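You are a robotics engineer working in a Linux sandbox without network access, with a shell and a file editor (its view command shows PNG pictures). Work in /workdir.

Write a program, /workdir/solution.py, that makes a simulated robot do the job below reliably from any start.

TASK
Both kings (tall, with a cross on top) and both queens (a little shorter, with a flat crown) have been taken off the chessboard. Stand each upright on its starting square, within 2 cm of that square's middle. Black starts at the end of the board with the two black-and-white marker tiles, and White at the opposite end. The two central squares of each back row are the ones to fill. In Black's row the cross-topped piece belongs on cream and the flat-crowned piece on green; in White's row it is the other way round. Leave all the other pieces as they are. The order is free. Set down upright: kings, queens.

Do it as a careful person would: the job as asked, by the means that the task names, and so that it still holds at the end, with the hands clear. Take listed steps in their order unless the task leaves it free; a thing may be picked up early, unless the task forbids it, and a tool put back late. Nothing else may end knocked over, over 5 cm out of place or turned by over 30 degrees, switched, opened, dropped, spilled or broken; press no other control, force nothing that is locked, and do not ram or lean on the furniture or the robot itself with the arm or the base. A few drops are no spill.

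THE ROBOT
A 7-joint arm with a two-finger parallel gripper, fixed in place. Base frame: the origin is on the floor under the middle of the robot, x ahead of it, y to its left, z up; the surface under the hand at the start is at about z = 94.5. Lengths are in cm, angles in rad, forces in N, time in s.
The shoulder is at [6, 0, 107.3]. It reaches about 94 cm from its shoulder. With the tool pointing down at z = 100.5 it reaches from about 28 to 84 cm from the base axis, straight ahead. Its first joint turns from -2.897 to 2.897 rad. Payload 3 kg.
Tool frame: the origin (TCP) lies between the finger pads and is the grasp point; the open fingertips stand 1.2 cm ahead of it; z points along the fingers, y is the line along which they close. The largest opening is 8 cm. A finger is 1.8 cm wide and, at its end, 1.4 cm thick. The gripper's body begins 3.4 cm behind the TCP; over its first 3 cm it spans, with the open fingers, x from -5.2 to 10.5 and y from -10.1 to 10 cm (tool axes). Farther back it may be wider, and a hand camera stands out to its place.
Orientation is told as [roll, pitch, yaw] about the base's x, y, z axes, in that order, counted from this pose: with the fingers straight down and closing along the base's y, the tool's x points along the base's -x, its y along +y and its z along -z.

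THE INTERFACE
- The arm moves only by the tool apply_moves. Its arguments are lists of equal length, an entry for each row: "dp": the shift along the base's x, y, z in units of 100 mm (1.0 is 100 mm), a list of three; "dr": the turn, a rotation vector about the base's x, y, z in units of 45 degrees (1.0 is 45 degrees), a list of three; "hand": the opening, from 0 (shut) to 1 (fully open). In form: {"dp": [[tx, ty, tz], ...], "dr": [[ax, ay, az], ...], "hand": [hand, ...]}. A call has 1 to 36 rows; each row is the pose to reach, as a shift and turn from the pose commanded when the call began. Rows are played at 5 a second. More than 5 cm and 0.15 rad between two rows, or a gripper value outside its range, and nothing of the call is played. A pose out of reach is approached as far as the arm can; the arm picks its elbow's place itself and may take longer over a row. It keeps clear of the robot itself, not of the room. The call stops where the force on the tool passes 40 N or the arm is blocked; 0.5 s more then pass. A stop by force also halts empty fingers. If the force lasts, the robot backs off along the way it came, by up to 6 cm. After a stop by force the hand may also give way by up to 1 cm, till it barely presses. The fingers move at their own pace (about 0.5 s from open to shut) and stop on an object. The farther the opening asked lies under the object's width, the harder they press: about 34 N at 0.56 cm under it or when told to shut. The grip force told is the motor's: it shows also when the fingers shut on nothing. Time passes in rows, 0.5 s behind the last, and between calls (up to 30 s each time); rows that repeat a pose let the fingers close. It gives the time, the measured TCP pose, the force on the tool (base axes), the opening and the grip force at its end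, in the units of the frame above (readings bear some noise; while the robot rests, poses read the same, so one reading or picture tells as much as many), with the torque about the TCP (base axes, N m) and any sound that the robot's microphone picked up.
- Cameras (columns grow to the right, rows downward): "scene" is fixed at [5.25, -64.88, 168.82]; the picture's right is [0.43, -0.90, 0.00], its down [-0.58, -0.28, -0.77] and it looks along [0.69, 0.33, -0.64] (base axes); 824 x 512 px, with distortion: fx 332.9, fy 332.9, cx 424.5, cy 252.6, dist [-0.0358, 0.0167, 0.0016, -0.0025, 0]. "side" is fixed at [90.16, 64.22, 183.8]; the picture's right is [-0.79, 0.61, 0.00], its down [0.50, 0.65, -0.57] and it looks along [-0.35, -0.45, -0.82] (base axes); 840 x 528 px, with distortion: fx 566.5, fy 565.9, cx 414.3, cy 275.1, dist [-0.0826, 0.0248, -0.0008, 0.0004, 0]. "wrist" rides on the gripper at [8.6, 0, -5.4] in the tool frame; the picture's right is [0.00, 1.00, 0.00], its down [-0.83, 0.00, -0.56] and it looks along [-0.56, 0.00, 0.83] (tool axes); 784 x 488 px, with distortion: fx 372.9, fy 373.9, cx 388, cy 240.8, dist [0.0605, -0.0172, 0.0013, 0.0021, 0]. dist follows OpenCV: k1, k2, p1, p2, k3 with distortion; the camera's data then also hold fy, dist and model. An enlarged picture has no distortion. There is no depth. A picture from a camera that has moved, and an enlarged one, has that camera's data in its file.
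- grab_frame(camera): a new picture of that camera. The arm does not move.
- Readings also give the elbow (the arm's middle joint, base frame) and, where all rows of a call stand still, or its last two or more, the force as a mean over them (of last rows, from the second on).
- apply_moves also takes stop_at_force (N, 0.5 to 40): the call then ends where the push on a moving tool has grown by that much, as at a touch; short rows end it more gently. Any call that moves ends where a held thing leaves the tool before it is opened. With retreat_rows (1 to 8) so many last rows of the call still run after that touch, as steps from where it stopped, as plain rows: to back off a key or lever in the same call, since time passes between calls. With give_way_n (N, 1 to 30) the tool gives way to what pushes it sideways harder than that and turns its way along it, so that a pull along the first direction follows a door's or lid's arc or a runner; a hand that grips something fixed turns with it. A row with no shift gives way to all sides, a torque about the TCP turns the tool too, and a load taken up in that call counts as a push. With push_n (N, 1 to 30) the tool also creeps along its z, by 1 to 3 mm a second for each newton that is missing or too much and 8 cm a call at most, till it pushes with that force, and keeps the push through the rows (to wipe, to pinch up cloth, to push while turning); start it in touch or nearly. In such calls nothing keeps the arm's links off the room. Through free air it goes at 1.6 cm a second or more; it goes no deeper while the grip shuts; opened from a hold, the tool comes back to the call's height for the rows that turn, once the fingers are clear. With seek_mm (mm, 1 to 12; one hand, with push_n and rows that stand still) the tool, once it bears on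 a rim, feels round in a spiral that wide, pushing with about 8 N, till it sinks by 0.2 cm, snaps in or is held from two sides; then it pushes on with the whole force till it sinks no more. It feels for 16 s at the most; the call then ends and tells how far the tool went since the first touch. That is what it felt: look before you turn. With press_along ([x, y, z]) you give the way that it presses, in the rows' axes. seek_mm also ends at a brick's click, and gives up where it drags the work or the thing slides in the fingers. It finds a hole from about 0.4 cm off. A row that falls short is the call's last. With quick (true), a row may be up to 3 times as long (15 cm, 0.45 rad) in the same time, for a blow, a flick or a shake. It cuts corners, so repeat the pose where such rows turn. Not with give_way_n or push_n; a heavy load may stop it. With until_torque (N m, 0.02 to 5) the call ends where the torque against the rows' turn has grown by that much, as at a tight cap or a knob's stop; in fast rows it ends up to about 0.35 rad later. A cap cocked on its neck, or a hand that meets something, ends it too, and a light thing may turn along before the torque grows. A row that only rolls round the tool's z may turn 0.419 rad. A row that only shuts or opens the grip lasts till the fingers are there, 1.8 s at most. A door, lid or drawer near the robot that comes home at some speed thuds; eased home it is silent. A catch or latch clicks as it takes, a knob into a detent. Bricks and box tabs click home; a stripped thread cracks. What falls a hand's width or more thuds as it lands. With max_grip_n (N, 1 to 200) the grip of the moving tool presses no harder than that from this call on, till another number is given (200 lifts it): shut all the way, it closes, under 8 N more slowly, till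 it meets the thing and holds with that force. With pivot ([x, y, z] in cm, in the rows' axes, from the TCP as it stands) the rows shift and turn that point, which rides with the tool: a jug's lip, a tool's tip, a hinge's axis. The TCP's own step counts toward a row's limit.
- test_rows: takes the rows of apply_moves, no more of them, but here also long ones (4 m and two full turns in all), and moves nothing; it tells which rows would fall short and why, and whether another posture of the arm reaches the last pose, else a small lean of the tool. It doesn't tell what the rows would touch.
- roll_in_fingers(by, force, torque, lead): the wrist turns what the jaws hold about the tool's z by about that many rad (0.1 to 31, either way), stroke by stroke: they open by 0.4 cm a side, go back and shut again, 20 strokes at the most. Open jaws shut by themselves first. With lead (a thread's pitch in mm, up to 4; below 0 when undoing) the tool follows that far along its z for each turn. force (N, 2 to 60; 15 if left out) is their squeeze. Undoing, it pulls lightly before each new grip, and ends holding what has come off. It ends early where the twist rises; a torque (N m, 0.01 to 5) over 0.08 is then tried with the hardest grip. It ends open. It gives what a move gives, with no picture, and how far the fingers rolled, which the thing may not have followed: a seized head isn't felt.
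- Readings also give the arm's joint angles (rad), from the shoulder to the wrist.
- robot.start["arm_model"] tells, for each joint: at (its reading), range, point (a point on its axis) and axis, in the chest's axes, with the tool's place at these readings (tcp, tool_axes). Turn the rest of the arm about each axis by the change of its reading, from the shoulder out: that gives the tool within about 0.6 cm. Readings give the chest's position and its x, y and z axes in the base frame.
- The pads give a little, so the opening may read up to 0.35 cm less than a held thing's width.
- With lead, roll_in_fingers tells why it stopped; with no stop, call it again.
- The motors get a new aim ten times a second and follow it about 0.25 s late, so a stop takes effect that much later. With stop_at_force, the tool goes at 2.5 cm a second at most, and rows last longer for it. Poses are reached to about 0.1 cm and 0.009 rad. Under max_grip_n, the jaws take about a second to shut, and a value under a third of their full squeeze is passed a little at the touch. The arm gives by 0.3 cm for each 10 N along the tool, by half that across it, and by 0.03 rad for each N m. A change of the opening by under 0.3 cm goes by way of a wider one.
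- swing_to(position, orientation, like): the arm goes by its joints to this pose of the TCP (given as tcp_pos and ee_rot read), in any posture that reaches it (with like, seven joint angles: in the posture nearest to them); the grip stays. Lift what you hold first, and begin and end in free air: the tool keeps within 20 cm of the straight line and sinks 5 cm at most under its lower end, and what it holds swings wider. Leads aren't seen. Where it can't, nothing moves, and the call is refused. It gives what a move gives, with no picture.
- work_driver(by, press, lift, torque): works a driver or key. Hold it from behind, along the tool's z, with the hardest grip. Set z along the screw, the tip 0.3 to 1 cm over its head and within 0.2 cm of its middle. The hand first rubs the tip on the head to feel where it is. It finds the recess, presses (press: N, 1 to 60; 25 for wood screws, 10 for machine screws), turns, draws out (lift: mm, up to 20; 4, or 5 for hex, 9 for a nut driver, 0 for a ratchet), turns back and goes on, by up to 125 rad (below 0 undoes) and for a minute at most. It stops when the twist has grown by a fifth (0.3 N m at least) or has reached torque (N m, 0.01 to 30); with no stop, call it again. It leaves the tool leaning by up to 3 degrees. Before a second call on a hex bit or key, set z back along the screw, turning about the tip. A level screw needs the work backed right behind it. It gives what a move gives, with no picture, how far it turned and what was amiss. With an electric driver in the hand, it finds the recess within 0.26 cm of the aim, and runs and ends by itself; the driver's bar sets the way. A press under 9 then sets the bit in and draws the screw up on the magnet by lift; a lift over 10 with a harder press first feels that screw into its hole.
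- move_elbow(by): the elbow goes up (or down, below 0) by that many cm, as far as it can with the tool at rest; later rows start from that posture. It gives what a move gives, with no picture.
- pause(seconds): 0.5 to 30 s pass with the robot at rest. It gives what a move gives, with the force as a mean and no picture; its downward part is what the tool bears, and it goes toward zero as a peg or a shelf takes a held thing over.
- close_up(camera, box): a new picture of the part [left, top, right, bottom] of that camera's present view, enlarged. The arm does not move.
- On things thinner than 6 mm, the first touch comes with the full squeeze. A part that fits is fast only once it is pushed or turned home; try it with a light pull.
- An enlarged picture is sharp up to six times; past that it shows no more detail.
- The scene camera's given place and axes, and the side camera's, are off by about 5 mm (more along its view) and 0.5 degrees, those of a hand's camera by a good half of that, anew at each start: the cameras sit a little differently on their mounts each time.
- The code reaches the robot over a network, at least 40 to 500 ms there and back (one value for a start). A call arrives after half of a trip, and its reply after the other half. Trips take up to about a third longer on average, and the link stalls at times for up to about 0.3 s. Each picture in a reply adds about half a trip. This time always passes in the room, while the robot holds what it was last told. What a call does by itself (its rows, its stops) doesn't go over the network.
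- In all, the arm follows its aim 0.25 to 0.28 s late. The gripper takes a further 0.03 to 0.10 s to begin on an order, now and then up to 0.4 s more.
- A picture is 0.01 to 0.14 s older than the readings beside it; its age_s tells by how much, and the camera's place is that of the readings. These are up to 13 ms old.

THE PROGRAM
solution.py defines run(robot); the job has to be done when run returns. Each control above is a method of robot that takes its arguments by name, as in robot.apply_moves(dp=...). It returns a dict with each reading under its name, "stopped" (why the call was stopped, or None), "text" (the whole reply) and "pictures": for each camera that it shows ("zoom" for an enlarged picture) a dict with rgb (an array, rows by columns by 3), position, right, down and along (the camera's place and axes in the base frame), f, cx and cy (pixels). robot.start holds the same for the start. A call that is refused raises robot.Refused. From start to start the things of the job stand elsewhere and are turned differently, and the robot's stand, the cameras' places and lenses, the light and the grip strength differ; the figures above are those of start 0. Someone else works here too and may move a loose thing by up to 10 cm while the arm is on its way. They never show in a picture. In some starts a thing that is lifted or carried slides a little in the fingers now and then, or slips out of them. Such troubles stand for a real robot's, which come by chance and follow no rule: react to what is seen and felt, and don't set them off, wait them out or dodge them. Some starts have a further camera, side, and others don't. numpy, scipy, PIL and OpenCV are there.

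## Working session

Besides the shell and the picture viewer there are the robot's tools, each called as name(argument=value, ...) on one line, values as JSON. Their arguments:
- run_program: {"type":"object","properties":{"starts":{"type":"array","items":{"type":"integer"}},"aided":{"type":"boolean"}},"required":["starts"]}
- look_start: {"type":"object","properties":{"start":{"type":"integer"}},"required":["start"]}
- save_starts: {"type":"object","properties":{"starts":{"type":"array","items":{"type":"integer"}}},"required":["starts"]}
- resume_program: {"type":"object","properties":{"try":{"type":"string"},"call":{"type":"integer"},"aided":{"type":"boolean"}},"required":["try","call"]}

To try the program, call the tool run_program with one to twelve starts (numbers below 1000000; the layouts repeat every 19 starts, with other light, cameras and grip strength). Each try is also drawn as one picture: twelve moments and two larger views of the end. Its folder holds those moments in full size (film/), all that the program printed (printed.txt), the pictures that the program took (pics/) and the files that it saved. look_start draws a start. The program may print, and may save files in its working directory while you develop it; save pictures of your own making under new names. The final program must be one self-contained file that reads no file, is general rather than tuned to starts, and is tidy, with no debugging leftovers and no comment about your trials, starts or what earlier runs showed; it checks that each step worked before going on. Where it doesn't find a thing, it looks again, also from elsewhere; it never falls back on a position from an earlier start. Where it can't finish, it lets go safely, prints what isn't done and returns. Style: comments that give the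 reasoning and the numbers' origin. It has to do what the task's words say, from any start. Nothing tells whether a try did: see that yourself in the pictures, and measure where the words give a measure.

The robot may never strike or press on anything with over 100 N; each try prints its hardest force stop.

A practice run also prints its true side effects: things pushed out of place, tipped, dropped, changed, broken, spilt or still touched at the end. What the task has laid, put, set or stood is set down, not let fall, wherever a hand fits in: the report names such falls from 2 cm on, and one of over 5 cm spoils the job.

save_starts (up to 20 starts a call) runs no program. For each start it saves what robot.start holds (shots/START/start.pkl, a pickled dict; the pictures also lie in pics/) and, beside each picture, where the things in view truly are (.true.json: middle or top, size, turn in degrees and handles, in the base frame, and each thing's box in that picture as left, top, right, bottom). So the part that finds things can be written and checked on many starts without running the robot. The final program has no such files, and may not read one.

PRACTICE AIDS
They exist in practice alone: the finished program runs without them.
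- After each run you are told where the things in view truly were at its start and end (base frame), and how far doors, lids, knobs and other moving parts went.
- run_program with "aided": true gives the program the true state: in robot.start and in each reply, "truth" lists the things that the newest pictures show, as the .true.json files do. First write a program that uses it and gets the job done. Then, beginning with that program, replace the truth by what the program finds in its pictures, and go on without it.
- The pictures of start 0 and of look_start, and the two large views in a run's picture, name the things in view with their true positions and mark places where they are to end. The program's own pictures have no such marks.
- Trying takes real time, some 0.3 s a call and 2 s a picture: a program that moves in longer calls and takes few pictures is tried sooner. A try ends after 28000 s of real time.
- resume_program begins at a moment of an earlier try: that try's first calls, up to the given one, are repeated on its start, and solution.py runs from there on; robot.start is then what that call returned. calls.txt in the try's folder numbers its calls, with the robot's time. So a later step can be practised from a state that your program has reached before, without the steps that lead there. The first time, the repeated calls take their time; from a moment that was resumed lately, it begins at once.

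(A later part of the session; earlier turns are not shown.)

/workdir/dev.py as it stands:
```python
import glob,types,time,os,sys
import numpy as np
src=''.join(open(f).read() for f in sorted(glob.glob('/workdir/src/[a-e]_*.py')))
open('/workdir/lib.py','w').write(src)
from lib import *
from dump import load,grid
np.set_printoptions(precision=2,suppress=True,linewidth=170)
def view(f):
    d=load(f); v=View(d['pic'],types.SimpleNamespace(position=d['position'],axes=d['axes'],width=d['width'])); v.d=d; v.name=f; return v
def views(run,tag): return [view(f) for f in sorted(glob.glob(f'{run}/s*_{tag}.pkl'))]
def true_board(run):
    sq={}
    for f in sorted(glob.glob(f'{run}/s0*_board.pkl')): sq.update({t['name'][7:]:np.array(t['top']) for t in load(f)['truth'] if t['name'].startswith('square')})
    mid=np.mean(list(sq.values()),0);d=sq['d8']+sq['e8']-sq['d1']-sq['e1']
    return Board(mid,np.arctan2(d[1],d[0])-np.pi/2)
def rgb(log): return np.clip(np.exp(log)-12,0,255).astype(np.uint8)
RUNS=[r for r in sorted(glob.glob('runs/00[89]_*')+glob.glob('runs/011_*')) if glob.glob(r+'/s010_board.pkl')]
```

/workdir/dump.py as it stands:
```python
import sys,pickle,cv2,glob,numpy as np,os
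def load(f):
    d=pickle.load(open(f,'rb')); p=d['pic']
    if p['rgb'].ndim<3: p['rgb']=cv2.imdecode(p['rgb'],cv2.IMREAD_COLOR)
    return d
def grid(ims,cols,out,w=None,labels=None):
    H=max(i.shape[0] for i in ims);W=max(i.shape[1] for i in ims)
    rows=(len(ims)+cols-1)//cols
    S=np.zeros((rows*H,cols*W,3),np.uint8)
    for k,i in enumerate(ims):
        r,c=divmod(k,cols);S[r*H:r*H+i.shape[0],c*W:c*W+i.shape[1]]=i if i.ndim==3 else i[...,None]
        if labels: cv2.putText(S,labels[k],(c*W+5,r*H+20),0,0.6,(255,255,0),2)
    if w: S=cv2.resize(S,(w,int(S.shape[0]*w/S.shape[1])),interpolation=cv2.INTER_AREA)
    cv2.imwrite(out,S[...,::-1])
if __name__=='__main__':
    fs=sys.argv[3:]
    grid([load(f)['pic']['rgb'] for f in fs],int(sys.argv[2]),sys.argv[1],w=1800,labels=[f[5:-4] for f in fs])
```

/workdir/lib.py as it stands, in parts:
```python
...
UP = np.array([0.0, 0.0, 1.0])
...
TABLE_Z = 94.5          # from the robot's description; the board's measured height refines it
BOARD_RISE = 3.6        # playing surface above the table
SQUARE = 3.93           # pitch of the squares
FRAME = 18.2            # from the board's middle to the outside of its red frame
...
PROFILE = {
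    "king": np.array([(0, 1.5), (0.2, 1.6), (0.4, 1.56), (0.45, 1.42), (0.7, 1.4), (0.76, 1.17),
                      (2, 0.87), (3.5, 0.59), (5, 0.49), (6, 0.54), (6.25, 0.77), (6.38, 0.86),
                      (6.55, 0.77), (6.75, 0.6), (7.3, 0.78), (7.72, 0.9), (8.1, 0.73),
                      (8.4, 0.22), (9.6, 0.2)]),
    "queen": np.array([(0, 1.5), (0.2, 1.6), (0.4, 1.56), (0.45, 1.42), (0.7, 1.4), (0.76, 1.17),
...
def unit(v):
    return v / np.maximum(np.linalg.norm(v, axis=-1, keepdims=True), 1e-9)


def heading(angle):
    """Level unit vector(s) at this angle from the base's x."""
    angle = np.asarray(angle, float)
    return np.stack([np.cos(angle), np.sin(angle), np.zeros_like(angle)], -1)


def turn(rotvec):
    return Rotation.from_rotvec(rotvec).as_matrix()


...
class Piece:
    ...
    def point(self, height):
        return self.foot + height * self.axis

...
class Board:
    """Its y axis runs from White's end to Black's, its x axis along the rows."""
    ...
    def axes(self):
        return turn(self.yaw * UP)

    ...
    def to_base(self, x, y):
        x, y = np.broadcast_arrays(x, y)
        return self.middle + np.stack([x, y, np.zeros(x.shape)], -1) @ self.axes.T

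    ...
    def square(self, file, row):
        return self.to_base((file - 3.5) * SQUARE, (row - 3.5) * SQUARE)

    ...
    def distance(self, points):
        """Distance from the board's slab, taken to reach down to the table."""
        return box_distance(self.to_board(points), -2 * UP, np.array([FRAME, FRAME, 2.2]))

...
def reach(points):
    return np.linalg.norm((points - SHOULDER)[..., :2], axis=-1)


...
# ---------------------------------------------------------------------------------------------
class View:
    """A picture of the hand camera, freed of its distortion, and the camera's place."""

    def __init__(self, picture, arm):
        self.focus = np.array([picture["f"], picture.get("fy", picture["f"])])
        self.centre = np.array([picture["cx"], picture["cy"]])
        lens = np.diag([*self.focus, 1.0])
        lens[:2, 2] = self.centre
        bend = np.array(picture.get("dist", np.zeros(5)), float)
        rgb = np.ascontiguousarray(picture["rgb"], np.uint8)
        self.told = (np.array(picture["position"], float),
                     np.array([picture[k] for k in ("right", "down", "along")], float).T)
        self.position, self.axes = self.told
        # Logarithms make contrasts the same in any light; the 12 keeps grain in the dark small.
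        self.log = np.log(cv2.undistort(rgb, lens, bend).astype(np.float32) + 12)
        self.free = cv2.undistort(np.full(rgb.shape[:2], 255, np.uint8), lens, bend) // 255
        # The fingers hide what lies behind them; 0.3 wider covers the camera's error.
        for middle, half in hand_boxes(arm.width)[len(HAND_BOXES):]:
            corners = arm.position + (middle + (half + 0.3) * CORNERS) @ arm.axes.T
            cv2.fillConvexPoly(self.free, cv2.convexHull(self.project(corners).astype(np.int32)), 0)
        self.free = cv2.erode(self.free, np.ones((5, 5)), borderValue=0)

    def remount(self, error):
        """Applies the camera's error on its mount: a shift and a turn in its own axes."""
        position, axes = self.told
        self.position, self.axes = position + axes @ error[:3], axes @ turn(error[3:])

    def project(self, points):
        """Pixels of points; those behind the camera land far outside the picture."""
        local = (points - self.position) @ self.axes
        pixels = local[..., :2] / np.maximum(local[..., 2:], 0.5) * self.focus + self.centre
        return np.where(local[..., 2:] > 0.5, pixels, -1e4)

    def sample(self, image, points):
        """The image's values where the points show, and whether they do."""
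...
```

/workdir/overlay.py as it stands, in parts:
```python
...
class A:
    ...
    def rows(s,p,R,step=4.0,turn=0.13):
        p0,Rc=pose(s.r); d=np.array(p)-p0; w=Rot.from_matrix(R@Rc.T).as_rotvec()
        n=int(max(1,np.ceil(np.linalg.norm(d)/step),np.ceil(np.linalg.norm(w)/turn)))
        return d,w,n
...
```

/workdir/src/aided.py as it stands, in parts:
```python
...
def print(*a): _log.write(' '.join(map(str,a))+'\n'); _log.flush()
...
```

View /workdir/v/a.png

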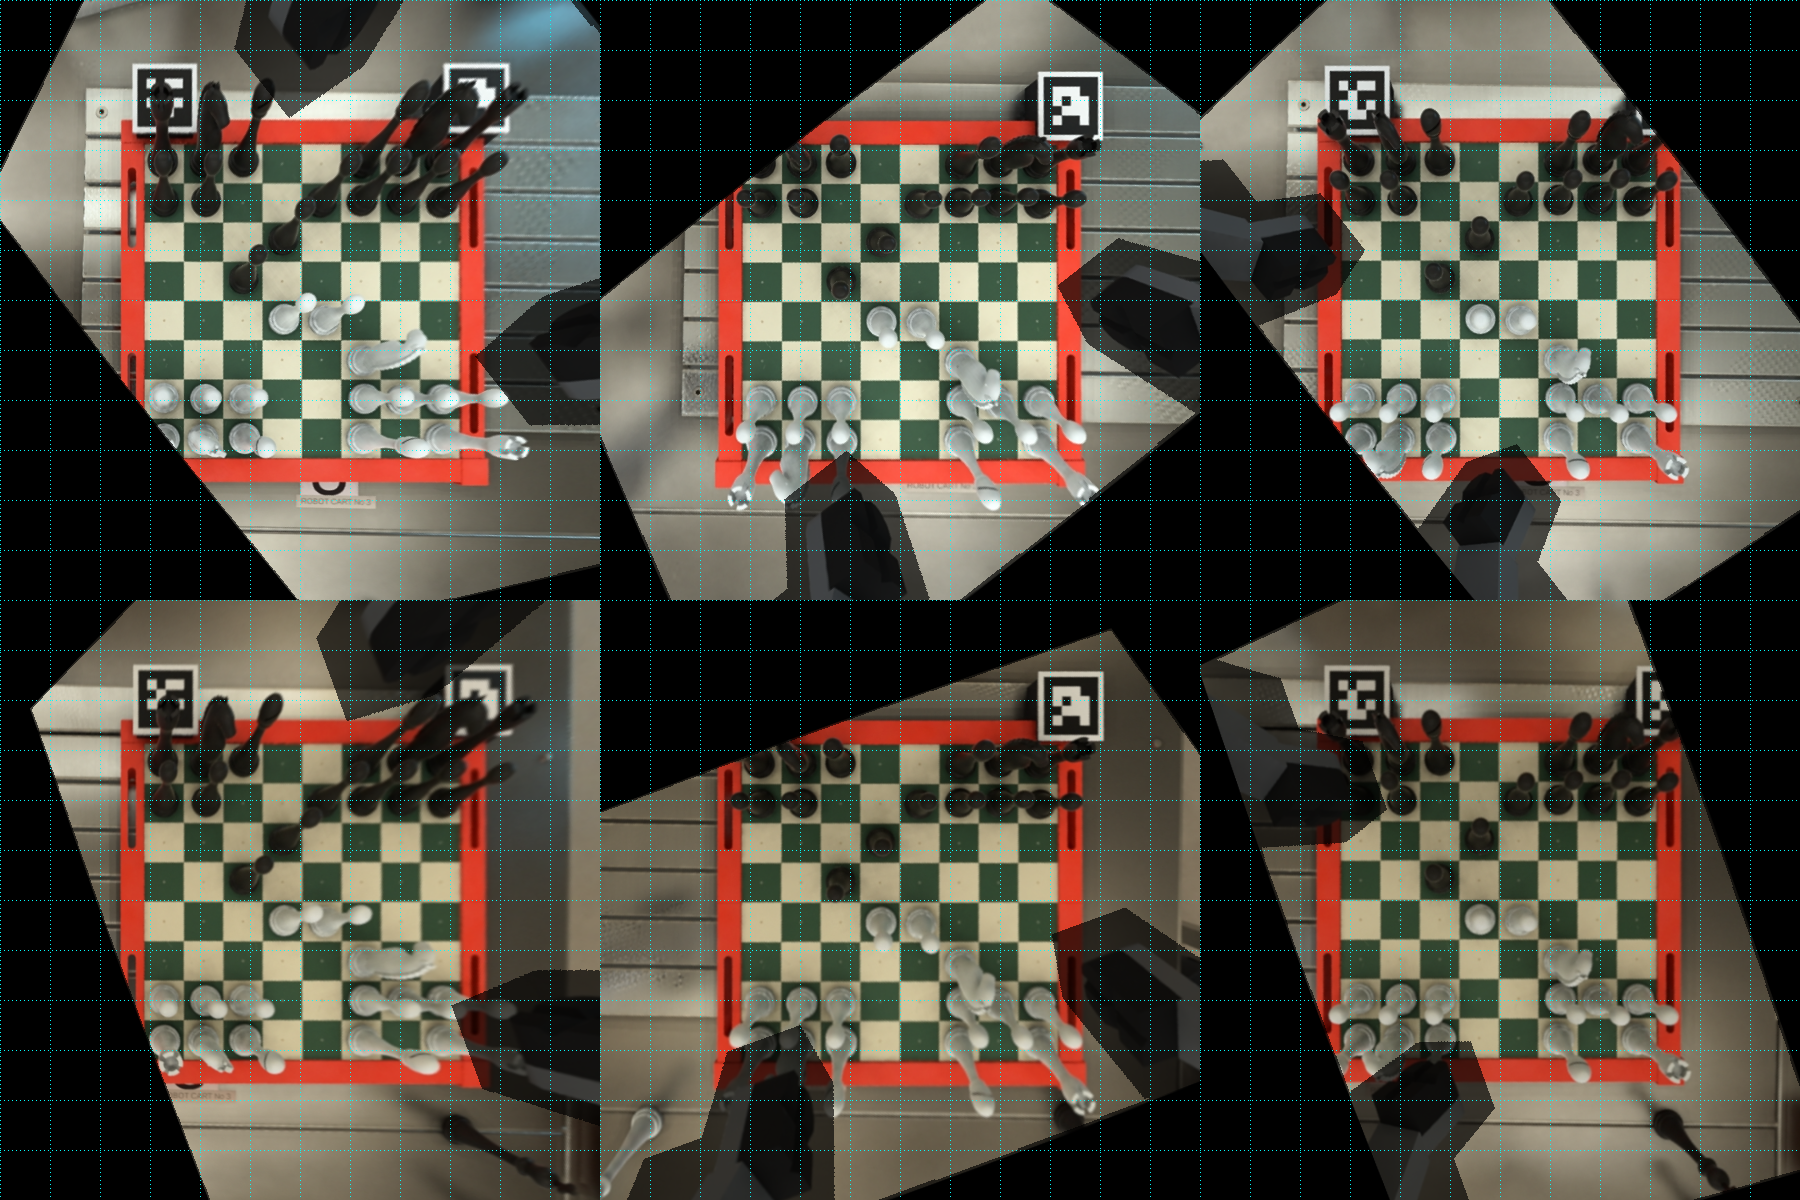

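```bash
cd /workdir && cat > src/c_w_board.py <<'EOF'


# ---------------------------------------------------------------------------------------------
# Finding the board
# ---------------------------------------------------------------------------------------------
FIELD = 4 * SQUARE                      # from the board's middle to the edge of its squares
TILE_ROW, TILE_RISE = 19.1, 1.3         # the marker tiles: from the middle, and above the squares
SEARCH = np.array([(-20.0, 125.0), (-115.0, 115.0)])    # x and y: all that the arm could reach


def plane(x, y, z):
    """A grid of points: x grows along its columns and y along its rows."""
    return np.stack(np.broadcast_arrays(x[None, :], y[:, None], z), -1)


def mean_over_views(samples):
    """The mean of (values, seen) pairs over the views that see each point, else zero."""
    total = sum(values * seen for values, seen in samples)
    return (total / np.maximum(sum(seen * 1.0 for _, seen in samples), 1)).astype(np.float32)


def find_board(views):
    """The board to about 1 cm and up to quarter turns: where a top view, pieced together from
    all pictures, best matches green and cream checks in a red frame."""
    step = 0.5
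    x, y = (np.arange(*span, step) for span in SEARCH)
    points = plane(x, y, TABLE_Z + BOARD_RISE)
    reds, checks = [], []
    for view in views:
        log, seen = view.sample(view.log, points)
        reds.append((np.clip(log[..., 0] - log[..., 1:].max(-1) - 0.3, 0, 0.5) * 2, seen))
        light = log[..., 0]     # green is darkest in the red channel
        checks.append((np.clip(light - cv2.GaussianBlur(light, (0, 0), 5), -0.5, 0.5) * 2, seen))
    red, check = mean_over_views(reds), mean_over_views(checks)
    offsets = np.arange(-54, 55) * step
    best = (0.6, None)          # the board scores 1.1 or more, anything else under 0.4
    for yaw in np.radians(np.arange(0, 90, 2)):
        local = plane(offsets, offsets, 0.0) @ turn(yaw * UP)
        out = np.abs(local).max(-1)
        frame, field_ = (out > FIELD) & (out < FRAME), out < FIELD
        squares = np.sign(np.sin(np.pi * local[..., :2] / SQUARE).prod(-1)) * field_
        score = (cv2.filter2D(red, -1, frame / frame.sum() - field_ / field_.sum())
                 + np.abs(cv2.filter2D(check, -1, squares / field_.sum())))
        row, column = np.unravel_index(score.argmax(), score.shape)
        if score[row, column] > best[0]:
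            best = score[row, column], Board(points[row, column], yaw)
    print("board score", best[0])
    return best[1]


def find_corners(view, board):
    """Inner corners of the checks that no piece hides: their places on the board, and pixels."""
    step, arm, play = 0.1, 8, 14        # cm a cell; cells to a pattern's edge; cells of search
    offsets = np.arange(-arm - play, arm + play + 1) * step
    ramp = np.clip(np.arange(-arm, arm + 1) / 1.5, -1, 1)
    pattern = np.outer(ramp, ramp).astype(np.float32)
    places, pixels = [], []
    for x, y in itertools.product(np.arange(-3, 4) * SQUARE, repeat=2):
        patch, seen = view.sample(view.log[..., 0], board.to_base(x + offsets, y + offsets[:, None]))
        match = np.abs(cv2.matchTemplate(np.exp(patch), pattern, cv2.TM_CCOEFF_NORMED))
        match *= cv2.erode(seen.astype(np.uint8), np.ones(pattern.shape))[arm:-arm, arm:-arm]
        row, column = np.unravel_index(match.argmax(), match.shape)
        if match[row, column] > 0.9 and 0 < min(row, column) and max(row, column) < 2 * play:
            # The top of a parabola through the best match and its two neighbours.
            tops = [(c - a) / (2 * (2 * b - a - c) + 1e-6) for a, b, c in
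                    (match[row, column - 1:column + 2], match[row - 1:row + 2, column])]
            shift = (np.array([column, row]) + tops - play) * step
            places.append((x, y))
            pixels.append(view.project(board.to_base(x + shift[0], y + shift[1])))
    return np.reshape(places, (-1, 2)), np.reshape(pixels, (-1, 2))


def survey_board(views, board):
    """Fits the board's place and the camera's error on its mount to the corners in all views.
    Returns both, or None if the pictures don't bear the board out."""
    start, values = board, np.zeros(10)
    # The mount is off by about 0.3 cm and 0.3 degrees; the board's place is left free.
    doubt = np.array([50, 50, 50, 50, 0.3, 0.3, 0.3, 0.005, 0.005, 0.005])

    def apply(values):
        for view in views:
            view.remount(values[4:])
        return replace(start, middle=start.middle + values[:3], yaw=start.yaw + values[3])

    def misses(values):
        board = apply(values)
        return np.concatenate([(view.project(board.to_base(*places.T)) - pixels).ravel()
                               for view, (places, pixels) in zip(views, corners)])

    for _ in range(2):      # the second search starts from the first fit, so it finds more
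        corners = [find_corners(view, board) for view in views]
        if sum(len(places) >= 10 for places, _ in corners) < 2:
            return None
        values = least_squares(lambda v: np.r_[misses(v) / 0.4, v / doubt], values,
                               loss="soft_l1", x_scale=[1, 1, 1, 0.03] + [1] * 3 + [0.03] * 3).x
        board = apply(values)
    print("corners", [len(p) for p, _ in corners], np.median(np.abs(misses(values))), np.abs(misses(values)).max())
    return (board, values[4:]) if np.median(np.abs(misses(values))) < 1.0 else None


def tile_score(view, board):
    """How clearly a marker tile, a black square ring in a white one, shows along Black's end:
    the contrast of the two rings on the tile's second weakest side, for a piece may hide one."""
    step = 0.1
    points = board.to_base(np.arange(-24, 24, step), TILE_ROW + np.arange(-5, 5, step)[:, None])
    white, seen = view.sample(view.log.min(-1), points + TILE_RISE * UP)
    side = np.zeros((63, 63), np.float32)       # the tile is 6.2 wide, each of its rings 0.6
    side[1:5, 12:51], side[7:11, 12:51] = 1 / 156, -1 / 156
    sides = [cv2.matchTemplate(white, np.rot90(side, k).copy(), cv2.TM_CCORR) for k in range(4)]
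    whole = cv2.erode(seen.astype(np.uint8), np.ones((41, 41)))[31:-31, 31:-31]
    return float((np.sort(sides, 0)[1] * whole).max())


def read_board(views, board):
    """Turns the board's axes so that Black's end is the one with the tiles, and notes which
    squares are green and which are bare.  None if no end clearly has the tiles."""
    turned = [replace(board, yaw=board.yaw + k * np.pi / 2) for k in range(4)]
    scores = [max(tile_score(view, option) for view in views) for option in turned]
    print("tiles", np.round(scores, 2))
    if max(scores) < max(0.6, 1.5 * sorted(scores)[-2]):
        return None
    board = turned[int(np.argmax(scores))]
    squares = np.array(list(itertools.product(range(8), repeat=2)))
    parity = squares.sum(1) % 2
    # Points that even a pawn's foot would cover.
    ring = np.vstack([r * heading(np.arange(12) * np.pi / 6) for r in (0.5, 0.85, 1.2)])
    points = board.square(*squares.T)[:, None] + ring
    bare, lighter = np.zeros(64, bool), 0.0
    for view in views:
        log, seen = view.sample(view.log, points)
        seen, colour = seen.all(1), np.median(log, 1)
        even = seen & (np.ptp(log.mean(-1), axis=1) < 0.15)
        if min((even & (parity == p)).sum() for p in (0, 1)) < 4:
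            continue
        # Most even squares are bare, so their median is the square's own colour in this light.
        own = np.array([np.median(colour[even & (parity == p)], 0) for p in (0, 1)])
        lighter += own[1].mean() - own[0].mean()
        off = colour - own[parity]
        bare |= even & (np.abs(off.mean(1)) < 0.3) & (np.ptp(off, axis=1) < 0.08)
    if not lighter:
        return None
    return replace(board, green=int(lighter < 0), empty=frozenset(map(tuple, squares[bare].tolist())))
EOF
mv src/c_view.py src/c_v_view.py
cat > t3.py <<'EOF'
from dev import *
import lib
occ={(0,0),(1,0),(2,0),(5,0),(7,0),(0,1),(1,1),(2,1),(5,1),(6,1),(7,1),(5,2),(3,3),(4,3),(2,4),(3,4),(4,5),(0,6),(1,6),(5,6),(6,6),(7,6),(0,7),(1,7),(2,7),(5,7),(6,7),(7,7)}
lib.print=lambda *a: print(*[np.round(x,2) if not isinstance(x,str) else x for x in a],end=' ')
for run in RUNS:
    tb=true_board(run); S=views(run,'survey'); B=views(run,'board'); t=time.time()
    print(run[5:],end=' ')
    b=find_board(S); e0=b.middle-tb.middle
    b,err=survey_board(S+B,b); b=read_board(S+B,b)
    print('\n    coarse',e0[:2],'fine',b.middle-tb.middle,round(np.degrees((b.yaw-tb.yaw+np.pi)%(2*np.pi)-np.pi),2),'mount',err[:3],np.degrees(err[3:]),'green',b.green,'FALSE',b.empty&occ,'missed',set(itertools.product(range(8),repeat=2))-occ-b.empty,round(time.time()-t,1))
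EOF
python3 t3.py
```

```text
008_start2 board score 1.17 corners [38 33  6  0  0  0  2  2 39 42 41] 0.17 1.09 tiles [1.66 0.28 0.39 0.81] 
    coarse [-0.1 -0.5] fine [-0.    0.09 -0.27] -0.03 mount [0.41 0.28 0.53] [ 0.09 -0.26  0.1 ] green 0 FALSE frozenset({(4, 5), (3, 4)}) missed {(6, 2), (4, 6), (3, 5)} 2.2
008_start7 board score 1.27 corners [32 27  1  0  0  0 15 20 40 43 41] 0.17 1.23 tiles [1.62 0.55 0.38 0.45] 
    coarse [0.2 0. ] fine [ 0.16  0.04 -0.07] 0.02 mount [-0.    0.   -0.21] [0.12 0.13 0.19] green 0 FALSE frozenset({(4, 5), (3, 4)}) missed {(6, 2), (4, 6), (3, 5)} 2.0
009_start1 board score 1.3 corners [31 27  1  0  0  0 14 21 40 43 41] 0.13 2.63 tiles [1.6  0.63 0.3  0.6 ] 
    coarse [0.1 0. ] fine [ 0.01  0.01 -0.09] -0.03 mount [ 0.04 -0.1   0.11] [-0.02  0.16  0.08] green 0 FALSE frozenset({(4, 5), (3, 4)}) missed {(6, 2), (4, 6), (3, 5)} 2.2
009_start10 board score 1.28 corners [ 0  7 32 38  4  9  0  0 39 44 40] 0.13 0.77 tiles [1.72 0.54 0.3  0.49] 
    coarse [0.1 0. ] fine [ 0.08 -0.02 -0.13] -0.06 mount [ 0.2  -0.02  0.16] [ 0.01 -0.03  0.02] green 0 FALSE frozenset({(4, 5), (3, 4)}) missed {(6, 2), (4, 6), (3, 5)} 2.1
009_start11 board score 1.18 corners [32 22  5  0  0  0 35 23 38 41 41] 0.09 2.11 tiles [1.67 0.5  0.31 0.48] 
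    coarse [-0.6  0.5] fine [ 0.01 -0.03 -0.02] -0.04 mount [-0.22  0.25 -0.15] [ 0.12 -0.26 -0.  ] green 0 FALSE frozenset({(4, 5), (3, 4)}) missed {(6, 2), (4, 6), (3, 5)} 2.1
009_start12 board score 1.3 corners [ 0  1 27 32 22 15  0  0 40 43 41] 0.14 1.16 tiles [1.65 0.83 0.36 0.74] 
    coarse [-0.1 -0.5] fine [ 0.01  0.05 -0.1 ] 0.03 mount [ 0.17 -0.03  0.18] [-0.19  0.13 -0.24] green 0 FALSE frozenset({(4, 5), (3, 4)}) missed {(6, 2), (4, 6), (3, 5)} 2.0
009_start13 board score 1.2 corners [ 0  3 20 19 29 31  0  0 39 44 41] 0.15 1.26 tiles [1.59 0.92 0.28 0.46] 
    coarse [-0.3 -0.5] fine [-0.    0.06 -0.04] -0.08 mount [ 0.01  0.2  -0.14] [ 0.03  0.2  -0.24] green 0 FALSE frozenset({(4, 5), (3, 4)}) missed {(6, 2), (4, 6), (3, 5)} 2.0
009_start15 board score 1.25 corners [ 0  6 26 19 19 38  0  0 40 42 41] 0.15 1.82 tiles [0.59 1.76 0.59 0.14] 
    coarse [ 0.35 -0.02] fine [ 0.07 -0.08 -0.02] 0.01 mount [-0.26 -0.07 -0.32] [ 0.12 -0.    0.25] green 0 FALSE frozenset({(4, 5), (3, 4)}) missed {(6, 2), (4, 6), (3, 5)} 2.0
009_start3 board score 1.32 corners [ 0  3 31 38  8  6  0  0 40 43 41] 0.11 1.01 tiles [1.57 0.28 0.48 0.67] 
    coarse [0.1 0. ] fine [ 0.06  0.04 -0.07] -0.08 mount [ 0.13 -0.05  0.19] [ 0.15 -0.01  0.14] green 0 FALSE frozenset({(4, 5), (3, 4)}) missed {(6, 2), (4, 6), (3, 5)} 2.0
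009_start4 board score 1.28 corners [ 0 19 32 27  9 31  0  0 38 45 39] 0.1 1.94 tiles [0.5  0.37 0.5  1.77] 
    coarse [ 0.15 -0.15] fine [-0.   -0.05 -0.11] -0.04 mount [ 0.1  -0.14  0.25] [0.01 0.06 0.04] green 0 FALSE frozenset({(4, 5), (3, 4)}) missed {(6, 2), (4, 6), (3, 5)} 2.0
009_start5 board score 1.13 corners [23 30 28  0  0  0 34  2 39 44 41] 0.14 1.23 tiles [0.57 0.44 0.45 1.72] 
    coarse [-0.55  0.5 ] fine [ 0.08 -0.   -0.13] 0.14 mount [-0.12  0.08 -0.49] [-0.49  0.03  0.09] green 0 FALSE frozenset({(4, 5), (3, 4)}) missed {(6, 2), (4, 6), (3, 5)} 2.0
009_start6 board score 1.24 corners [ 0 15 34 37  1 16  0  0 38 44 39] 0.15 0.71 tiles [1.76 0.69 0.42 0.5 ] 
    coarse [-0.3  0. ] fine [ 0.02 -0.02 -0.06] -0.03 mount [ 0.17 -0.18  0.09] [-0.19 -0.3  -0.29] green 0 FALSE frozenset({(4, 5), (3, 4)}) missed {(6, 2), (4, 6), (3, 5)} 2.0
009_start9 board score 1.25 corners [39 32  8  0  0  0  8  5 38 43 40] 0.13 0.73 tiles [1.58 0.41 0.29 0.45] 
    coarse [-0.1 -0.5] fine [ 0.03 -0.03 -0.08] -0.07 mount [ 0.23 -0.09  0.24] [-0.19  0.24  0.19] green 0 FALSE frozenset({(4, 5), (3, 4)}) missed {(6, 2), (4, 6), (3, 5)} 2.1
011_start10 board score 1.28 corners [ 0  7 32 38  4  9  0  0 39 43 41] 0.13 0.93 tiles [1.67 0.53 0.28 0.48] 
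    coarse [0.1 0. ] fine [ 0.08 -0.02 -0.13] -0.06 mount [ 0.18 -0.01  0.16] [ 0.03 -0.01  0.03] green 0 FALSE frozenset({(4, 5), (3, 4)}) missed {(6, 2), (4, 6), (3, 5)} 2.0
011_start4 board score 1.28 corners [ 0 19 34 27  8 31  0  0 38 45 39] 0.1 0.98 tiles [0.53 0.38 0.5  1.78] 
    coarse [ 0.15 -0.15] fine [-0.01 -0.05 -0.1 ] -0.04 mount [ 0.1  -0.14  0.25] [0.01 0.06 0.03] green 0 FALSE frozenset({(4, 5), (3, 4)}) missed {(6, 2), (4, 6), (3, 5)} 2.1
011_start7 board score 1.26 corners [32 27  1  0  0  0 16 20 40 43 41] 0.17 1.45 tiles [1.62 0.56 0.39 0.48] 
    coarse [0.2 0. ] fine [ 0.17  0.04 -0.11] -0.06 mount [ 0.03 -0.   -0.18] [0.11 0.09 0.24] green 0 FALSE frozenset({(4, 5), (3, 4)}) missed {(6, 2), (4, 6), (3, 5)} 2.0
011_start9 board score 1.25 corners [38 32  8  0  0  0  8  3 38 43 40] 0.12 0.74 tiles [1.59 0.39 0.33 0.46] 
    coarse [-0.1 -0.5] fine [ 0.04 -0.03 -0.09] -0.06 mount [ 0.23 -0.13  0.24] [-0.24  0.24  0.17] green 0 FALSE frozenset({(4, 5), (3, 4)}) missed {(6, 2), (4, 6), (3, 5)} 2.0
```

```bash
cd /workdir && sed -i 's/^SQUARE = 3.93  /SQUARE = 3.94  /' src/a_head.py && python3 - <<'EOF'
s=open('src/c_v_view.py').read()
s=s.replace('''        self.free = cv2.undistort(''','''        grey = cv2.GaussianBlur(self.log.mean(-1), (0, 0), 1.0)
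        slope = np.dstack(np.gradient(grey)[::-1])
        # Towards the lighter side, and of length 1 on a clear edge.  Grain gives slopes of 0.01,
        # a black piece on the dark table 0.1.
        self.edges = slope / np.sqrt((slope ** 2).sum(-1, keepdims=True) + 0.04 ** 2)
        self.free = cv2.undistort(''')
open('src/c_v_view.py','w').write(s)
EOF
cat > src/c_x_piece.py <<'EOF'


# ---------------------------------------------------------------------------------------------
# Finding pieces by their outlines
# ---------------------------------------------------------------------------------------------
def outline(piece, view, count):
    """Points of the piece that make up its outline in this view, their heights along it, and
    the outline's inward directions in the picture.  None if the piece is out of the picture."""
    across = unit(np.cross(piece.axis, piece.foot - view.position))
    angles = np.arange(32)[:, None] * np.pi / 16
    circle = np.cos(angles) * across + np.sin(angles) * np.cross(piece.axis, across)
    heights, radii = PROFILE[piece.kind].T
    rings = piece.point(heights[:, None, None]) + radii[:, None, None] * circle
    pixels = view.project(rings)
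    low, high = pixels.min((0, 1)), pixels.max((0, 1))
    if low.min() < -400 or high.min() < -50 or (low > np.add(view.free.shape[::-1], 50)).any():
        return None
    # The body is drawn enlarged, slice by slice, and its border is traced.
    scale = 280 / (high - low).max()
    canvas = np.zeros((300, 300), np.uint8)
    drawn = np.rint((pixels - low) * scale + 10).astype(np.int32)
    for lower, upper in zip(drawn, drawn[1:]):
        cv2.fillConvexPoly(canvas, cv2.convexHull(np.vstack([lower, upper])), 1)
    border = cv2.findContours(canvas, cv2.RETR_EXTERNAL, cv2.CHAIN_APPROX_NONE)[0][0][:, 0]
    at = np.arange(count) * len(border) // count
    along = unit(border[(at + 5) % len(border)] - border[at - 5] * 1.0)
    border = (border[at] - 10) / scale + low
    # Each point of the border lies as deep as the nearest point of the rings.
    nearest = ((border[:, None] - pixels.reshape(-1, 2)) ** 2).sum(-1).argmin(1)
    depths = (rings.reshape(-1, 3)[nearest] - view.position) @ view.axes[:, 2]
    rays = np.c_[(border - view.centre) / view.focus, np.ones(count)] @ view.axes.T
    points = view.position + depths[:, None] * rays
    return points, (points - piece.foot) @ piece.axis, along[:, ::-1] * [1, -1]


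def agreement(piece, view, trials, count):
    """For trial changes (n, 6) of the piece's foot and axis: at each point of its outline, from
    1 where the picture has an edge that is lighter inside to -1 where it is darker inside.
    With that, whether the points are seen, and their heights."""
    found = outline(piece, view, count)
    if found is None:
        return np.zeros((len(trials), count)), np.zeros((len(trials), count), bool), np.zeros(count)
    points, heights, inward = found
    edges, seen = view.sample(view.edges, points + trials[:, None, :3]
                              + heights[:, None] * trials[:, None, 3:])
    return (edges * inward).sum(-1) * seen, seen, heights


def scan(views, board, feet, axis, step):
    """Maps of how well a light piece and a dark piece with this axis fit at a grid of feet."""
    total, weight = np.zeros((2,) + feet.shape[:2]), np.zeros(feet.shape[:2])
    cell = int(8 / step)        # the outline is drawn anew every 8 cm
    for view in views:
        fits, shown = np.zeros((2,) + feet.shape[:2], np.float32)
        for r, c in itertools.product(*(range(0, n, cell) for n in feet.shape[:2])):
            part = np.s_[r:r + cell, c:c + cell]
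            middle = feet[part].mean((0, 1))
            # Beyond 75 cm a stem is under 5 pixels wide.
            if reach(middle) < 104 and np.linalg.norm(middle - view.position) < 75:
                shifts = (feet[part] - middle).reshape(-1, 3)
                values, seen, _ = agreement(Piece("", "queen", middle, axis), view,
                                            np.hstack([shifts, 0 * shifts]), 40)
                fits[part] = values.mean(1).reshape(feet[part].shape[:2])
                shown[part] = seen.mean(1).reshape(feet[part].shape[:2])
        usable = shown > 0.6
        # Each view may be off by one step.
        total += [cv2.dilate(sign * fits, np.ones((3, 3))) * usable for sign in (1, -1)]
        weight += shown * usable
    return total / (weight + 0.3)       # several views count for more than one
EOF
cat > t4.py <<'EOF'
from dev import *
import lib,pickle
lib.print=lambda *a:None
def calibrated(run):
    S=views(run,'survey'); B=views(run,'board')
    f='/tmp/cal_'+run[5:]
    if not os.path.exists(f):
        b=find_board(S); b,err=survey_board(S+B,b); b=read_board(S+B,b); pickle.dump((b,err),open(f,'wb'))
    b,err=pickle.load(open(f,'rb'))
    for v in S+B: v.remount(err)
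    return S,B,b,err
def royals(v): return [t for t in v.d['truth'] if t['name'] in('chess king','chess queen')]
if __name__=='__main__':
  for run in RUNS[:13]:
    S,B,b,err=calibrated(run); t=time.time()
    step=0.3; x,y=(np.arange(*s,step) for s in SEARCH); feet=plane(x,y,b.table_z)
    M=scan(S+B,b,feet,UP,step)*(b.distance(feet)>1)
    T=np.array([t['centre'][:2] for t in royals(B[0])])
    out=[]
    for m,tt in zip(M,(T[2:],T[:2])):
        m=m.copy()
        for k in range(4):
            r,c=np.unravel_index(m.argmax(),m.shape); d=np.linalg.norm(tt-feet[r,c,:2],axis=1).min()
            out.append(f'{m[r,c]:.2f}'+(f'({d:.1f})' if d<2 else f'X{feet[r,c,:2].round().astype(int)}')); m[np.linalg.norm(feet-feet[r,c],axis=-1)<3]=0
        out.append('|')
    print(run[5:],' '.join(out),round(time.time()-t,1))
EOF
python3 t4.py
```

```text
008_start2 0.64(0.2) 0.50(0.2) 0.36X[71 71] 0.35X[ 2 75] | 0.63(0.3) 0.37(0.5) 0.34X[13 52] 0.33X[70 68] | 3.7
008_start7 0.72(0.2) 0.39X[41 78] 0.36X[41 83] 0.31X[40 74] | 0.83(0.3) 0.65(0.4) 0.44X[ 3 63] 0.37X[ 8 70] | 3.5
009_start1 0.72(0.4) 0.38X[41 77] 0.31X[41 81] 0.31X[41 84] | 0.71(0.4) 0.67(0.4) 0.38X[ 3 63] 0.35X[ 8 70] | 3.7
009_start10 0.69(0.3) 0.63(0.3) 0.38X[ 2 75] 0.37X[71 71] | 0.83(0.3) 0.72(0.3) 0.35X[67 75] 0.35X[41 95] | 3.7
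009_start11 0.75(0.3) 0.57(0.4) 0.37X[41 72] 0.31X[72 76] | 0.85(0.4) 0.77(0.4) 0.38X[ 3 60] 0.35X[ 6 75] | 3.4
009_start12 0.67(0.4) 0.60(0.2) 0.36X[41 78] 0.30X[41 81] | 0.83(0.2) 0.66(0.4) 0.45X[ 3 63] 0.34X[ 7 70] | 3.6
009_start13 0.73(0.4) 0.65(0.3) 0.37X[41 78] 0.30X[ 4 56] | 0.81(0.4) 0.69(0.8) 0.50X[ 3 63] 0.36X[ 7 71] | 3.3
009_start15 0.52(0.2) 0.38X[ 22 -49] 0.34(0.4) 0.34X[ 54 -76] | 0.87(0.3) 0.82(0.5) 0.40X[ 25 -53] 0.34X[ 63 -63] | 3.8
009_start3 0.74(0.5) 0.65(0.6) 0.35X[41 73] 0.32X[ 2 78] | 0.80(0.2) 0.71(0.3) 0.42X[ 3 60] 0.33X[ 6 74] | 3.9
009_start4 0.59(0.4) 0.53(0.7) 0.40X[112   0] 0.32X[65 23] | 0.79(0.4) 0.73(0.6) 0.45X[40 86] 0.42X[ 60 -67] | 3.6
009_start5 0.63(0.4) 0.40(0.6) 0.34X[57 56] 0.34X[82 21] | 0.88(0.6) 0.76(0.6) 0.43X[42 89] 0.41X[43 92] | 3.7
009_start6 0.72(0.3) 0.42(0.2) 0.38X[ 6 70] 0.29X[18 71] | 0.74(0.2) 0.66(0.5) 0.41X[41 92] 0.37X[-2 52] | 4.2
009_start9 0.67(0.3) 0.57(0.2) 0.36X[ 2 75] 0.36X[71 71] | 0.83(0.6) 0.68(0.7) 0.38X[71 68] 0.35X[42 95] | 3.9
```

```bash
cd /workdir && cat > t5.py <<'EOF'
from t4 import *
def crop(v,p,size=150,ol=True):
    im=cv2.resize(rgb(v.log),None,fx=2,fy=2,interpolation=cv2.INTER_LINEAR); im[cv2.resize(v.free,None,fx=2,fy=2)==0]//=2
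    o=outline(p,v,40)
    if o and ol:
        for q in v.project(o[0]): cv2.circle(im,(int(q[0]*2+1),int(q[1]*2+1)),1,(0,255,0),-1)
    c=v.project(p.point(4.5))*2
    return cv2.getRectSubPix(im,(size*2,size*2),tuple(map(float,c)))
if __name__=='__main__':
  ims=[];lab=[]
  for run,i in (('008_start2',0),('009_start15',2),('009_start15',3),('009_start5',2),('009_start6',2)):
    S,B,b,err=calibrated('runs/'+run); t=royals(B[0])[i]
    p=Piece('',t['name'][6:],np.array([*t['centre'][:2],94.5]))
    for v in S+B:
        val,seen,_=agreement(p,v,np.zeros((1,6)),40)
        if seen.mean()>0.3: ims.append(crop(v,p,100)); lab.append(f'{run[9:]}.{i} {val.mean():.2f} {seen.mean():.1f}')
  grid(ims,8,'v/a.png',labels=lab)
EOF
python3 t5.py
```

```text
(no output)
```

View /workdir/v/a.png

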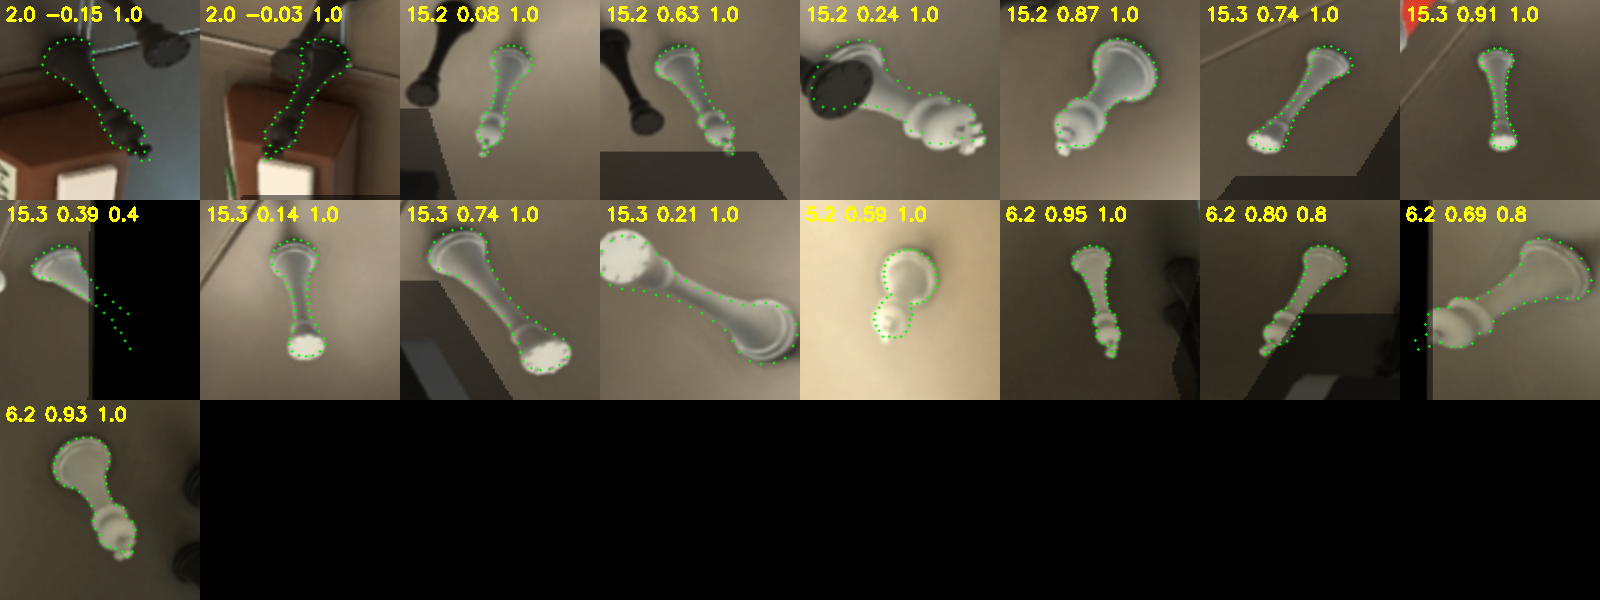

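```bash
cd /workdir && python3 - <<'EOF'
s=open('src/c_v_view.py').read()
a=s.index("        grey = cv2.Gauss"); b=s.index("        self.free = cv2.undistort(")
s=s[:a]+"        self.edges = edge_field(self.log)\n"+s[b:]
s=s.replace('''class View:''','''CHROMA=2.0;EPS=0.03;SIG=1.0
def edge_field(log):
    """Per pixel, the direction across the edge there as a vector of twice its angle, so that it
    doesn't matter which side is lighter: in the steel table's glare a white piece is the darker.
    Its length goes from 0 in grain (slopes of 0.01) to 1 on a clear edge (0.1)."""
    smooth = cv2.GaussianBlur(log, (0, 0), SIG)
    grey = smooth.mean(-1, keepdims=True)
    down, right = np.gradient(grey + CHROMA * (smooth - grey), axis=(0, 1))
    doubled = np.dstack([(right ** 2 - down ** 2).mean(-1), (2 * right * down).mean(-1)])
    return doubled / ((right ** 2 + down ** 2).mean(-1, keepdims=True) + EPS ** 2)


class View:''')
open('src/c_v_view.py','w').write(s)
s=open('src/c_x_piece.py').read()
s=s.replace("along[:, ::-1] * [1, -1]","np.c_[along[:, 1] ** 2 - along[:, 0] ** 2, -2 * along.prod(1)]")
a=s.index("def scan(")
s=s[:a]+'''def scan(views, shape, feet, step):
    """A map of how well a piece of this kind and axis fits at each of a grid of feet."""
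    total, weight = np.zeros((2,) + feet.shape[:2])
    cell = int(8 / step)        # the outline is drawn anew every 8 cm
    for view in views:
        fits, shown = np.zeros((2,) + feet.shape[:2], np.float32)
        for r, c in itertools.product(*(range(0, n, cell) for n in feet.shape[:2])):
            part = np.s_[r:r + cell, c:c + cell]
            middle = feet[part].mean((0, 1))
            # Beyond 75 cm a stem is under 5 pixels wide.
            if reach(middle) < 104 and np.linalg.norm(middle - view.position) < 75:
                shifts = (feet[part] - middle).reshape(-1, 3)
                values, seen, _ = agreement(replace(shape, foot=middle), view,
                                            np.hstack([shifts, 0 * shifts]), 40)
                fits[part] = values.mean(1).reshape(feet[part].shape[:2])
                shown[part] = seen.mean(1).reshape(feet[part].shape[:2])
        usable = shown > 0.6
        total += cv2.dilate(fits, np.ones((DIL, DIL))) * usable     # each view may be off by a step
        weight += shown * usable
    return total / (weight + 0.3)       # several views count for more than one
DIL=3
'''
open('src/c_x_piece.py','w').write(s)
s=open('t4.py').read()
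a=s.index("if __name__")
s=s[:a]+'''if __name__=='__main__':
 for lib.CHROMA,lib.EPS,lib.SIG,lib.DIL in ((1,0.03,1,3),(2.5,0.03,1,3),(2.5,0.03,1,1),(2.5,0.05,0.8,1),(2.5,0.02,1,1)):
  res=[]
  for run in RUNS[:13]:
    S,B,b,err=calibrated(run); t=time.time()
    step=0.3; x,y=(np.arange(*s,step) for s in SEARCH); feet=plane(x,y,b.table_z)
    m=np.maximum(*[scan(S+B,Piece('',k),feet,step) for k in PROFILE])*(b.distance(feet)>1)
    T=np.array([t['centre'][:2] for t in royals(B[0])])
    D=np.linalg.norm(feet[:,:,None,:2]-T,axis=-1)
    tr=[m[D[...,k]<0.7].max() for k in range(4) if reach(np.r_[T[k],0])>29]; f=m*(D.min(-1)>3); r,c=np.unravel_index(f.argmax(),f.shape)
    res.append((min(tr),np.mean(tr),f.max()))
  res=np.array(res); print(lib.CHROMA,lib.EPS,lib.SIG,lib.DIL,'mean',res.mean(0),'margins',res[:,0]-res[:,2])
'''
open('t4.py','w').write(s)
EOF
time python3 t4.py
```

```text
1 0.03 1 3 mean [0.57 0.67 0.32] margins [0.18 0.34 0.32 0.32 0.36 0.28 0.34 0.21 0.26 0.09 0.13 0.18 0.27]
2.5 0.03 1 3 mean [0.58 0.68 0.35] margins [0.2  0.33 0.32 0.29 0.28 0.29 0.34 0.27 0.18 0.11 0.11 0.16 0.24]
2.5 0.03 1 1 mean [0.55 0.65 0.34] margins [0.15 0.33 0.32 0.27 0.2  0.21 0.33 0.25 0.16 0.11 0.11 0.09 0.17]
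2.5 0.05 0.8 1 mean [0.48 0.59 0.31] margins [0.12 0.31 0.28 0.25 0.18 0.19 0.28 0.18 0.14 0.   0.1  0.05 0.14]
2.5 0.02 1 1 mean [0.59 0.68 0.36] margins [0.17 0.32 0.33 0.28 0.21 0.24 0.36 0.27 0.17 0.16 0.12 0.12 0.18]
real	8m58.154s
user	8m58.048s
sys	0m3.764s
```

```bash
cd /workdir && python3 - <<'EOF'
s=open('src/c_v_view.py').read()
s=s.replace("CHROMA=2.0;EPS=0.03;SIG=1.0\n","")
s=s.replace('''    smooth = cv2.GaussianBlur(log, (0, 0), SIG)
    grey = smooth.mean(-1, keepdims=True)
    down, right = np.gradient(grey + CHROMA * (smooth - grey), axis=(0, 1))
''','''    down, right = np.gradient(cv2.GaussianBlur(log, (0, 0), 1.0), axis=(0, 1))
''').replace("EPS ** 2","0.03 ** 2")
open('src/c_v_view.py','w').write(s)
s=open('src/c_x_piece.py').read()
s=s.replace("(DIL, DIL)","(3, 3)").replace("DIL=3\n","")
s+='''

def fit(piece, views, moves):
    """The piece moved to where its outline fits best, with its score.  Each row of `moves` is
    the largest change of foot and axis to try in one direction; ever finer grids span them."""
    moves = np.reshape(moves, (-1, 6))
    count = {1: 41, 2: 31, 3: 13, 4: 7}[len(moves)]
    steps = np.array(list(itertools.product(np.linspace(-1, 1, count), repeat=len(moves))))
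    for share in (1, 0.35, 0.1):
        trials = share * steps @ moves
        found = [agreement(piece, view, trials, 80) for view in views]
        total = sum(values.mean(1) for values, _, _ in found)
        # What is out of sight counts for nothing, up to the outline's last fifth.
        scores = total / np.maximum(sum(seen.mean(1) for _, seen, _ in found), 0.8)
        best = np.argmax(scores)
        piece = replace(piece, foot=piece.foot + trials[best, :3],
                        axis=unit(piece.axis + trials[best, 3:]), score=scores[best])
    return piece


def sliding(span):
    """The moves of a piece that stands somewhere within `span` of where it is thought to."""
    return span * np.eye(2, 6)


def head_score(piece, views):
    """How well the part that tells a king from a queen fits: all above the stem."""
    found = [agreement(piece, view, np.zeros((1, 6)), 160) for view in views]
    total = sum(values[0, heights > 7.4].sum() for values, _, heights in found)
    return total / max(sum(seen[0, heights > 7.4].sum() for _, seen, heights in found), 1)


def lightness(piece, views):
    """The median grey level (0 to 255) down the middle of the piece."""
    points = piece.point(np.linspace(0.5, 8, 16)[:, None])
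    levels = [log[seen].mean(-1) for log, seen in (view.sample(view.log, points) for view in views)]
    return np.exp(np.median(np.concatenate(levels))) - 12
'''
open('src/c_x_piece.py','w').write(s)
EOF
cat > t6.py <<'EOF'
from t4 import *
rng=np.random.default_rng(0)
rows=[]
for run in RUNS:
    S,B,b,err=calibrated(run)
    for tag in ('look','near','placed','final'):
      for v in views(run,tag):
        v.remount(err)
        R=royals(v)
        if len(R)<4: continue
        for i,t in enumerate(R):
            if t['tilt']>2: continue
            f=np.array([*t['centre'][:2],t['foot_top_z'][0]]); kind=t['name'][6:]
            onb=f[2]>96
            if tag=='look':
                if np.linalg.norm(v.project(f+4.5*UP)-v.centre)>30: continue
            elif tag=='final':
                if not onb: continue
            elif np.linalg.norm((f-v.d['position'])[:2])>(4 if tag=='near' else 9) or (tag=='placed' and np.argmin([np.linalg.norm(np.array(t['centre'])-v.d['position']) for t in R])!=i): continue
            g=f+[*rng.uniform(-.7,.7,2),0]; g[2]=b.middle[2] if onb else b.table_z
            ps={k:fit(Piece('',k,g),[v],sliding(1.2)) for k in PROFILE}
            p=ps[kind]; o=ps['king' if kind=='queen' else 'queen']
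            rows.append((tag+('B' if onb else ''),v.name,i,np.linalg.norm((p.foot-f)[:2]),p.score,o.score,head_score(p,[v]),head_score(o,[v]),lightness(p,[v])))
pickle.dump(rows,open('/tmp/rows','wb'))
for tag in sorted({r[0] for r in rows}):
  for col in (0,1):
    A=np.array([r[3:] for r in rows if r[0]==tag and r[2]//2==col])
    if not len(A): continue
    q=lambda a:np.percentile(a,[0,10,50,90,100])
    print(tag,['black','white'][col],len(A),'err',q(A[:,0]),'score',q(A[:,1]),'\n      margin',q(A[:,1]-A[:,2])[:3],'head',q(A[:,3]-A[:,4])[:3],'light',q(A[:,5]).round())
EOF
time python3 t6.py
```

```text
finalB black 27 err [0.02 0.04 0.13 0.22 0.31] score [0.23 0.28 0.54 0.83 0.88] 
      margin [-0.02 -0.01  0.02] head [0. 0. 0.] light [nan nan nan nan nan]
finalB white 26 err [0.03 0.06 0.14 0.23 0.29] score [0.4  0.47 0.6  0.73 0.83] 
      margin [-0.06  0.1   0.23] head [-0.01  0.16  0.54] light [119. 123. 148. 173. 181.]
look black 37 err [0.01 0.03 0.13 0.36 0.49] score [0.63 0.73 0.81 0.87 0.91] 
      margin [0.08 0.12 0.25] head [0.29 0.37 0.63] light [16. 21. 25. 29. 32.]
look white 31 err [0.08 0.15 0.24 0.33 0.38] score [0.57 0.65 0.86 0.92 0.95] 
      margin [0.14 0.21 0.27] head [0.27 0.36 0.71] light [ 93. 115. 151. 182. 187.]
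near black 37 err [0.03 0.03 0.13 0.25 0.31] score [0.62 0.67 0.75 0.88 0.94] 
      margin [0.07 0.25 0.32] head [-0.87  0.35  0.65] light [20. 23. 29. 38. 41.]
near white 30 err [0.02 0.07 0.14 0.2  0.3 ] score [0.56 0.75 0.79 0.86 0.96] 
      margin [0.15 0.2  0.22] head [0.25 0.28 0.38] light [101. 139. 179. 205. 232.]
placed black 7 err [0.03 0.04 0.07 0.12 0.14] score [0.76 0.83 0.9  0.96 0.97] 
      margin [0.03 0.06 0.11] head [0.11 0.12 0.15] light [22. 25. 35. 46. 48.]
placed white 1 err [0.1 0.1 0.1 0.1 0.1] score [0.97 0.97 0.97 0.97 0.97] 
      margin [0.01 0.01 0.01] head [0.98 0.98 0.98] light [183. 183. 183. 183. 183.]
placedB black 26 err [0.02 0.03 0.08 0.21 0.25] score [0.47 0.49 0.63 0.87 0.98] 
      margin [0.07 0.11 0.19] head [-0.    0.13  0.37] light [17. 21. 29. 37. 44.]
placedB white 26 err [0.02 0.05 0.13 0.25 0.37] score [0.44 0.5  0.63 0.67 0.8 ] 
      margin [0.09 0.12 0.3 ] head [0.07 0.15 0.48] light [120. 133. 156. 170. 176.]
numpy/_core/fromnumeric.py:3860: RuntimeWarning: Mean of empty slice.
  return _methods._mean(a, axis=axis, dtype=dtype,
numpy/_core/_methods.py:144: RuntimeWarning: invalid value encountered in divide
  ret = ret.dtype.type(ret / rcount)

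real	0m39.386s
user	0m39.631s
sys	0m1.859s
```

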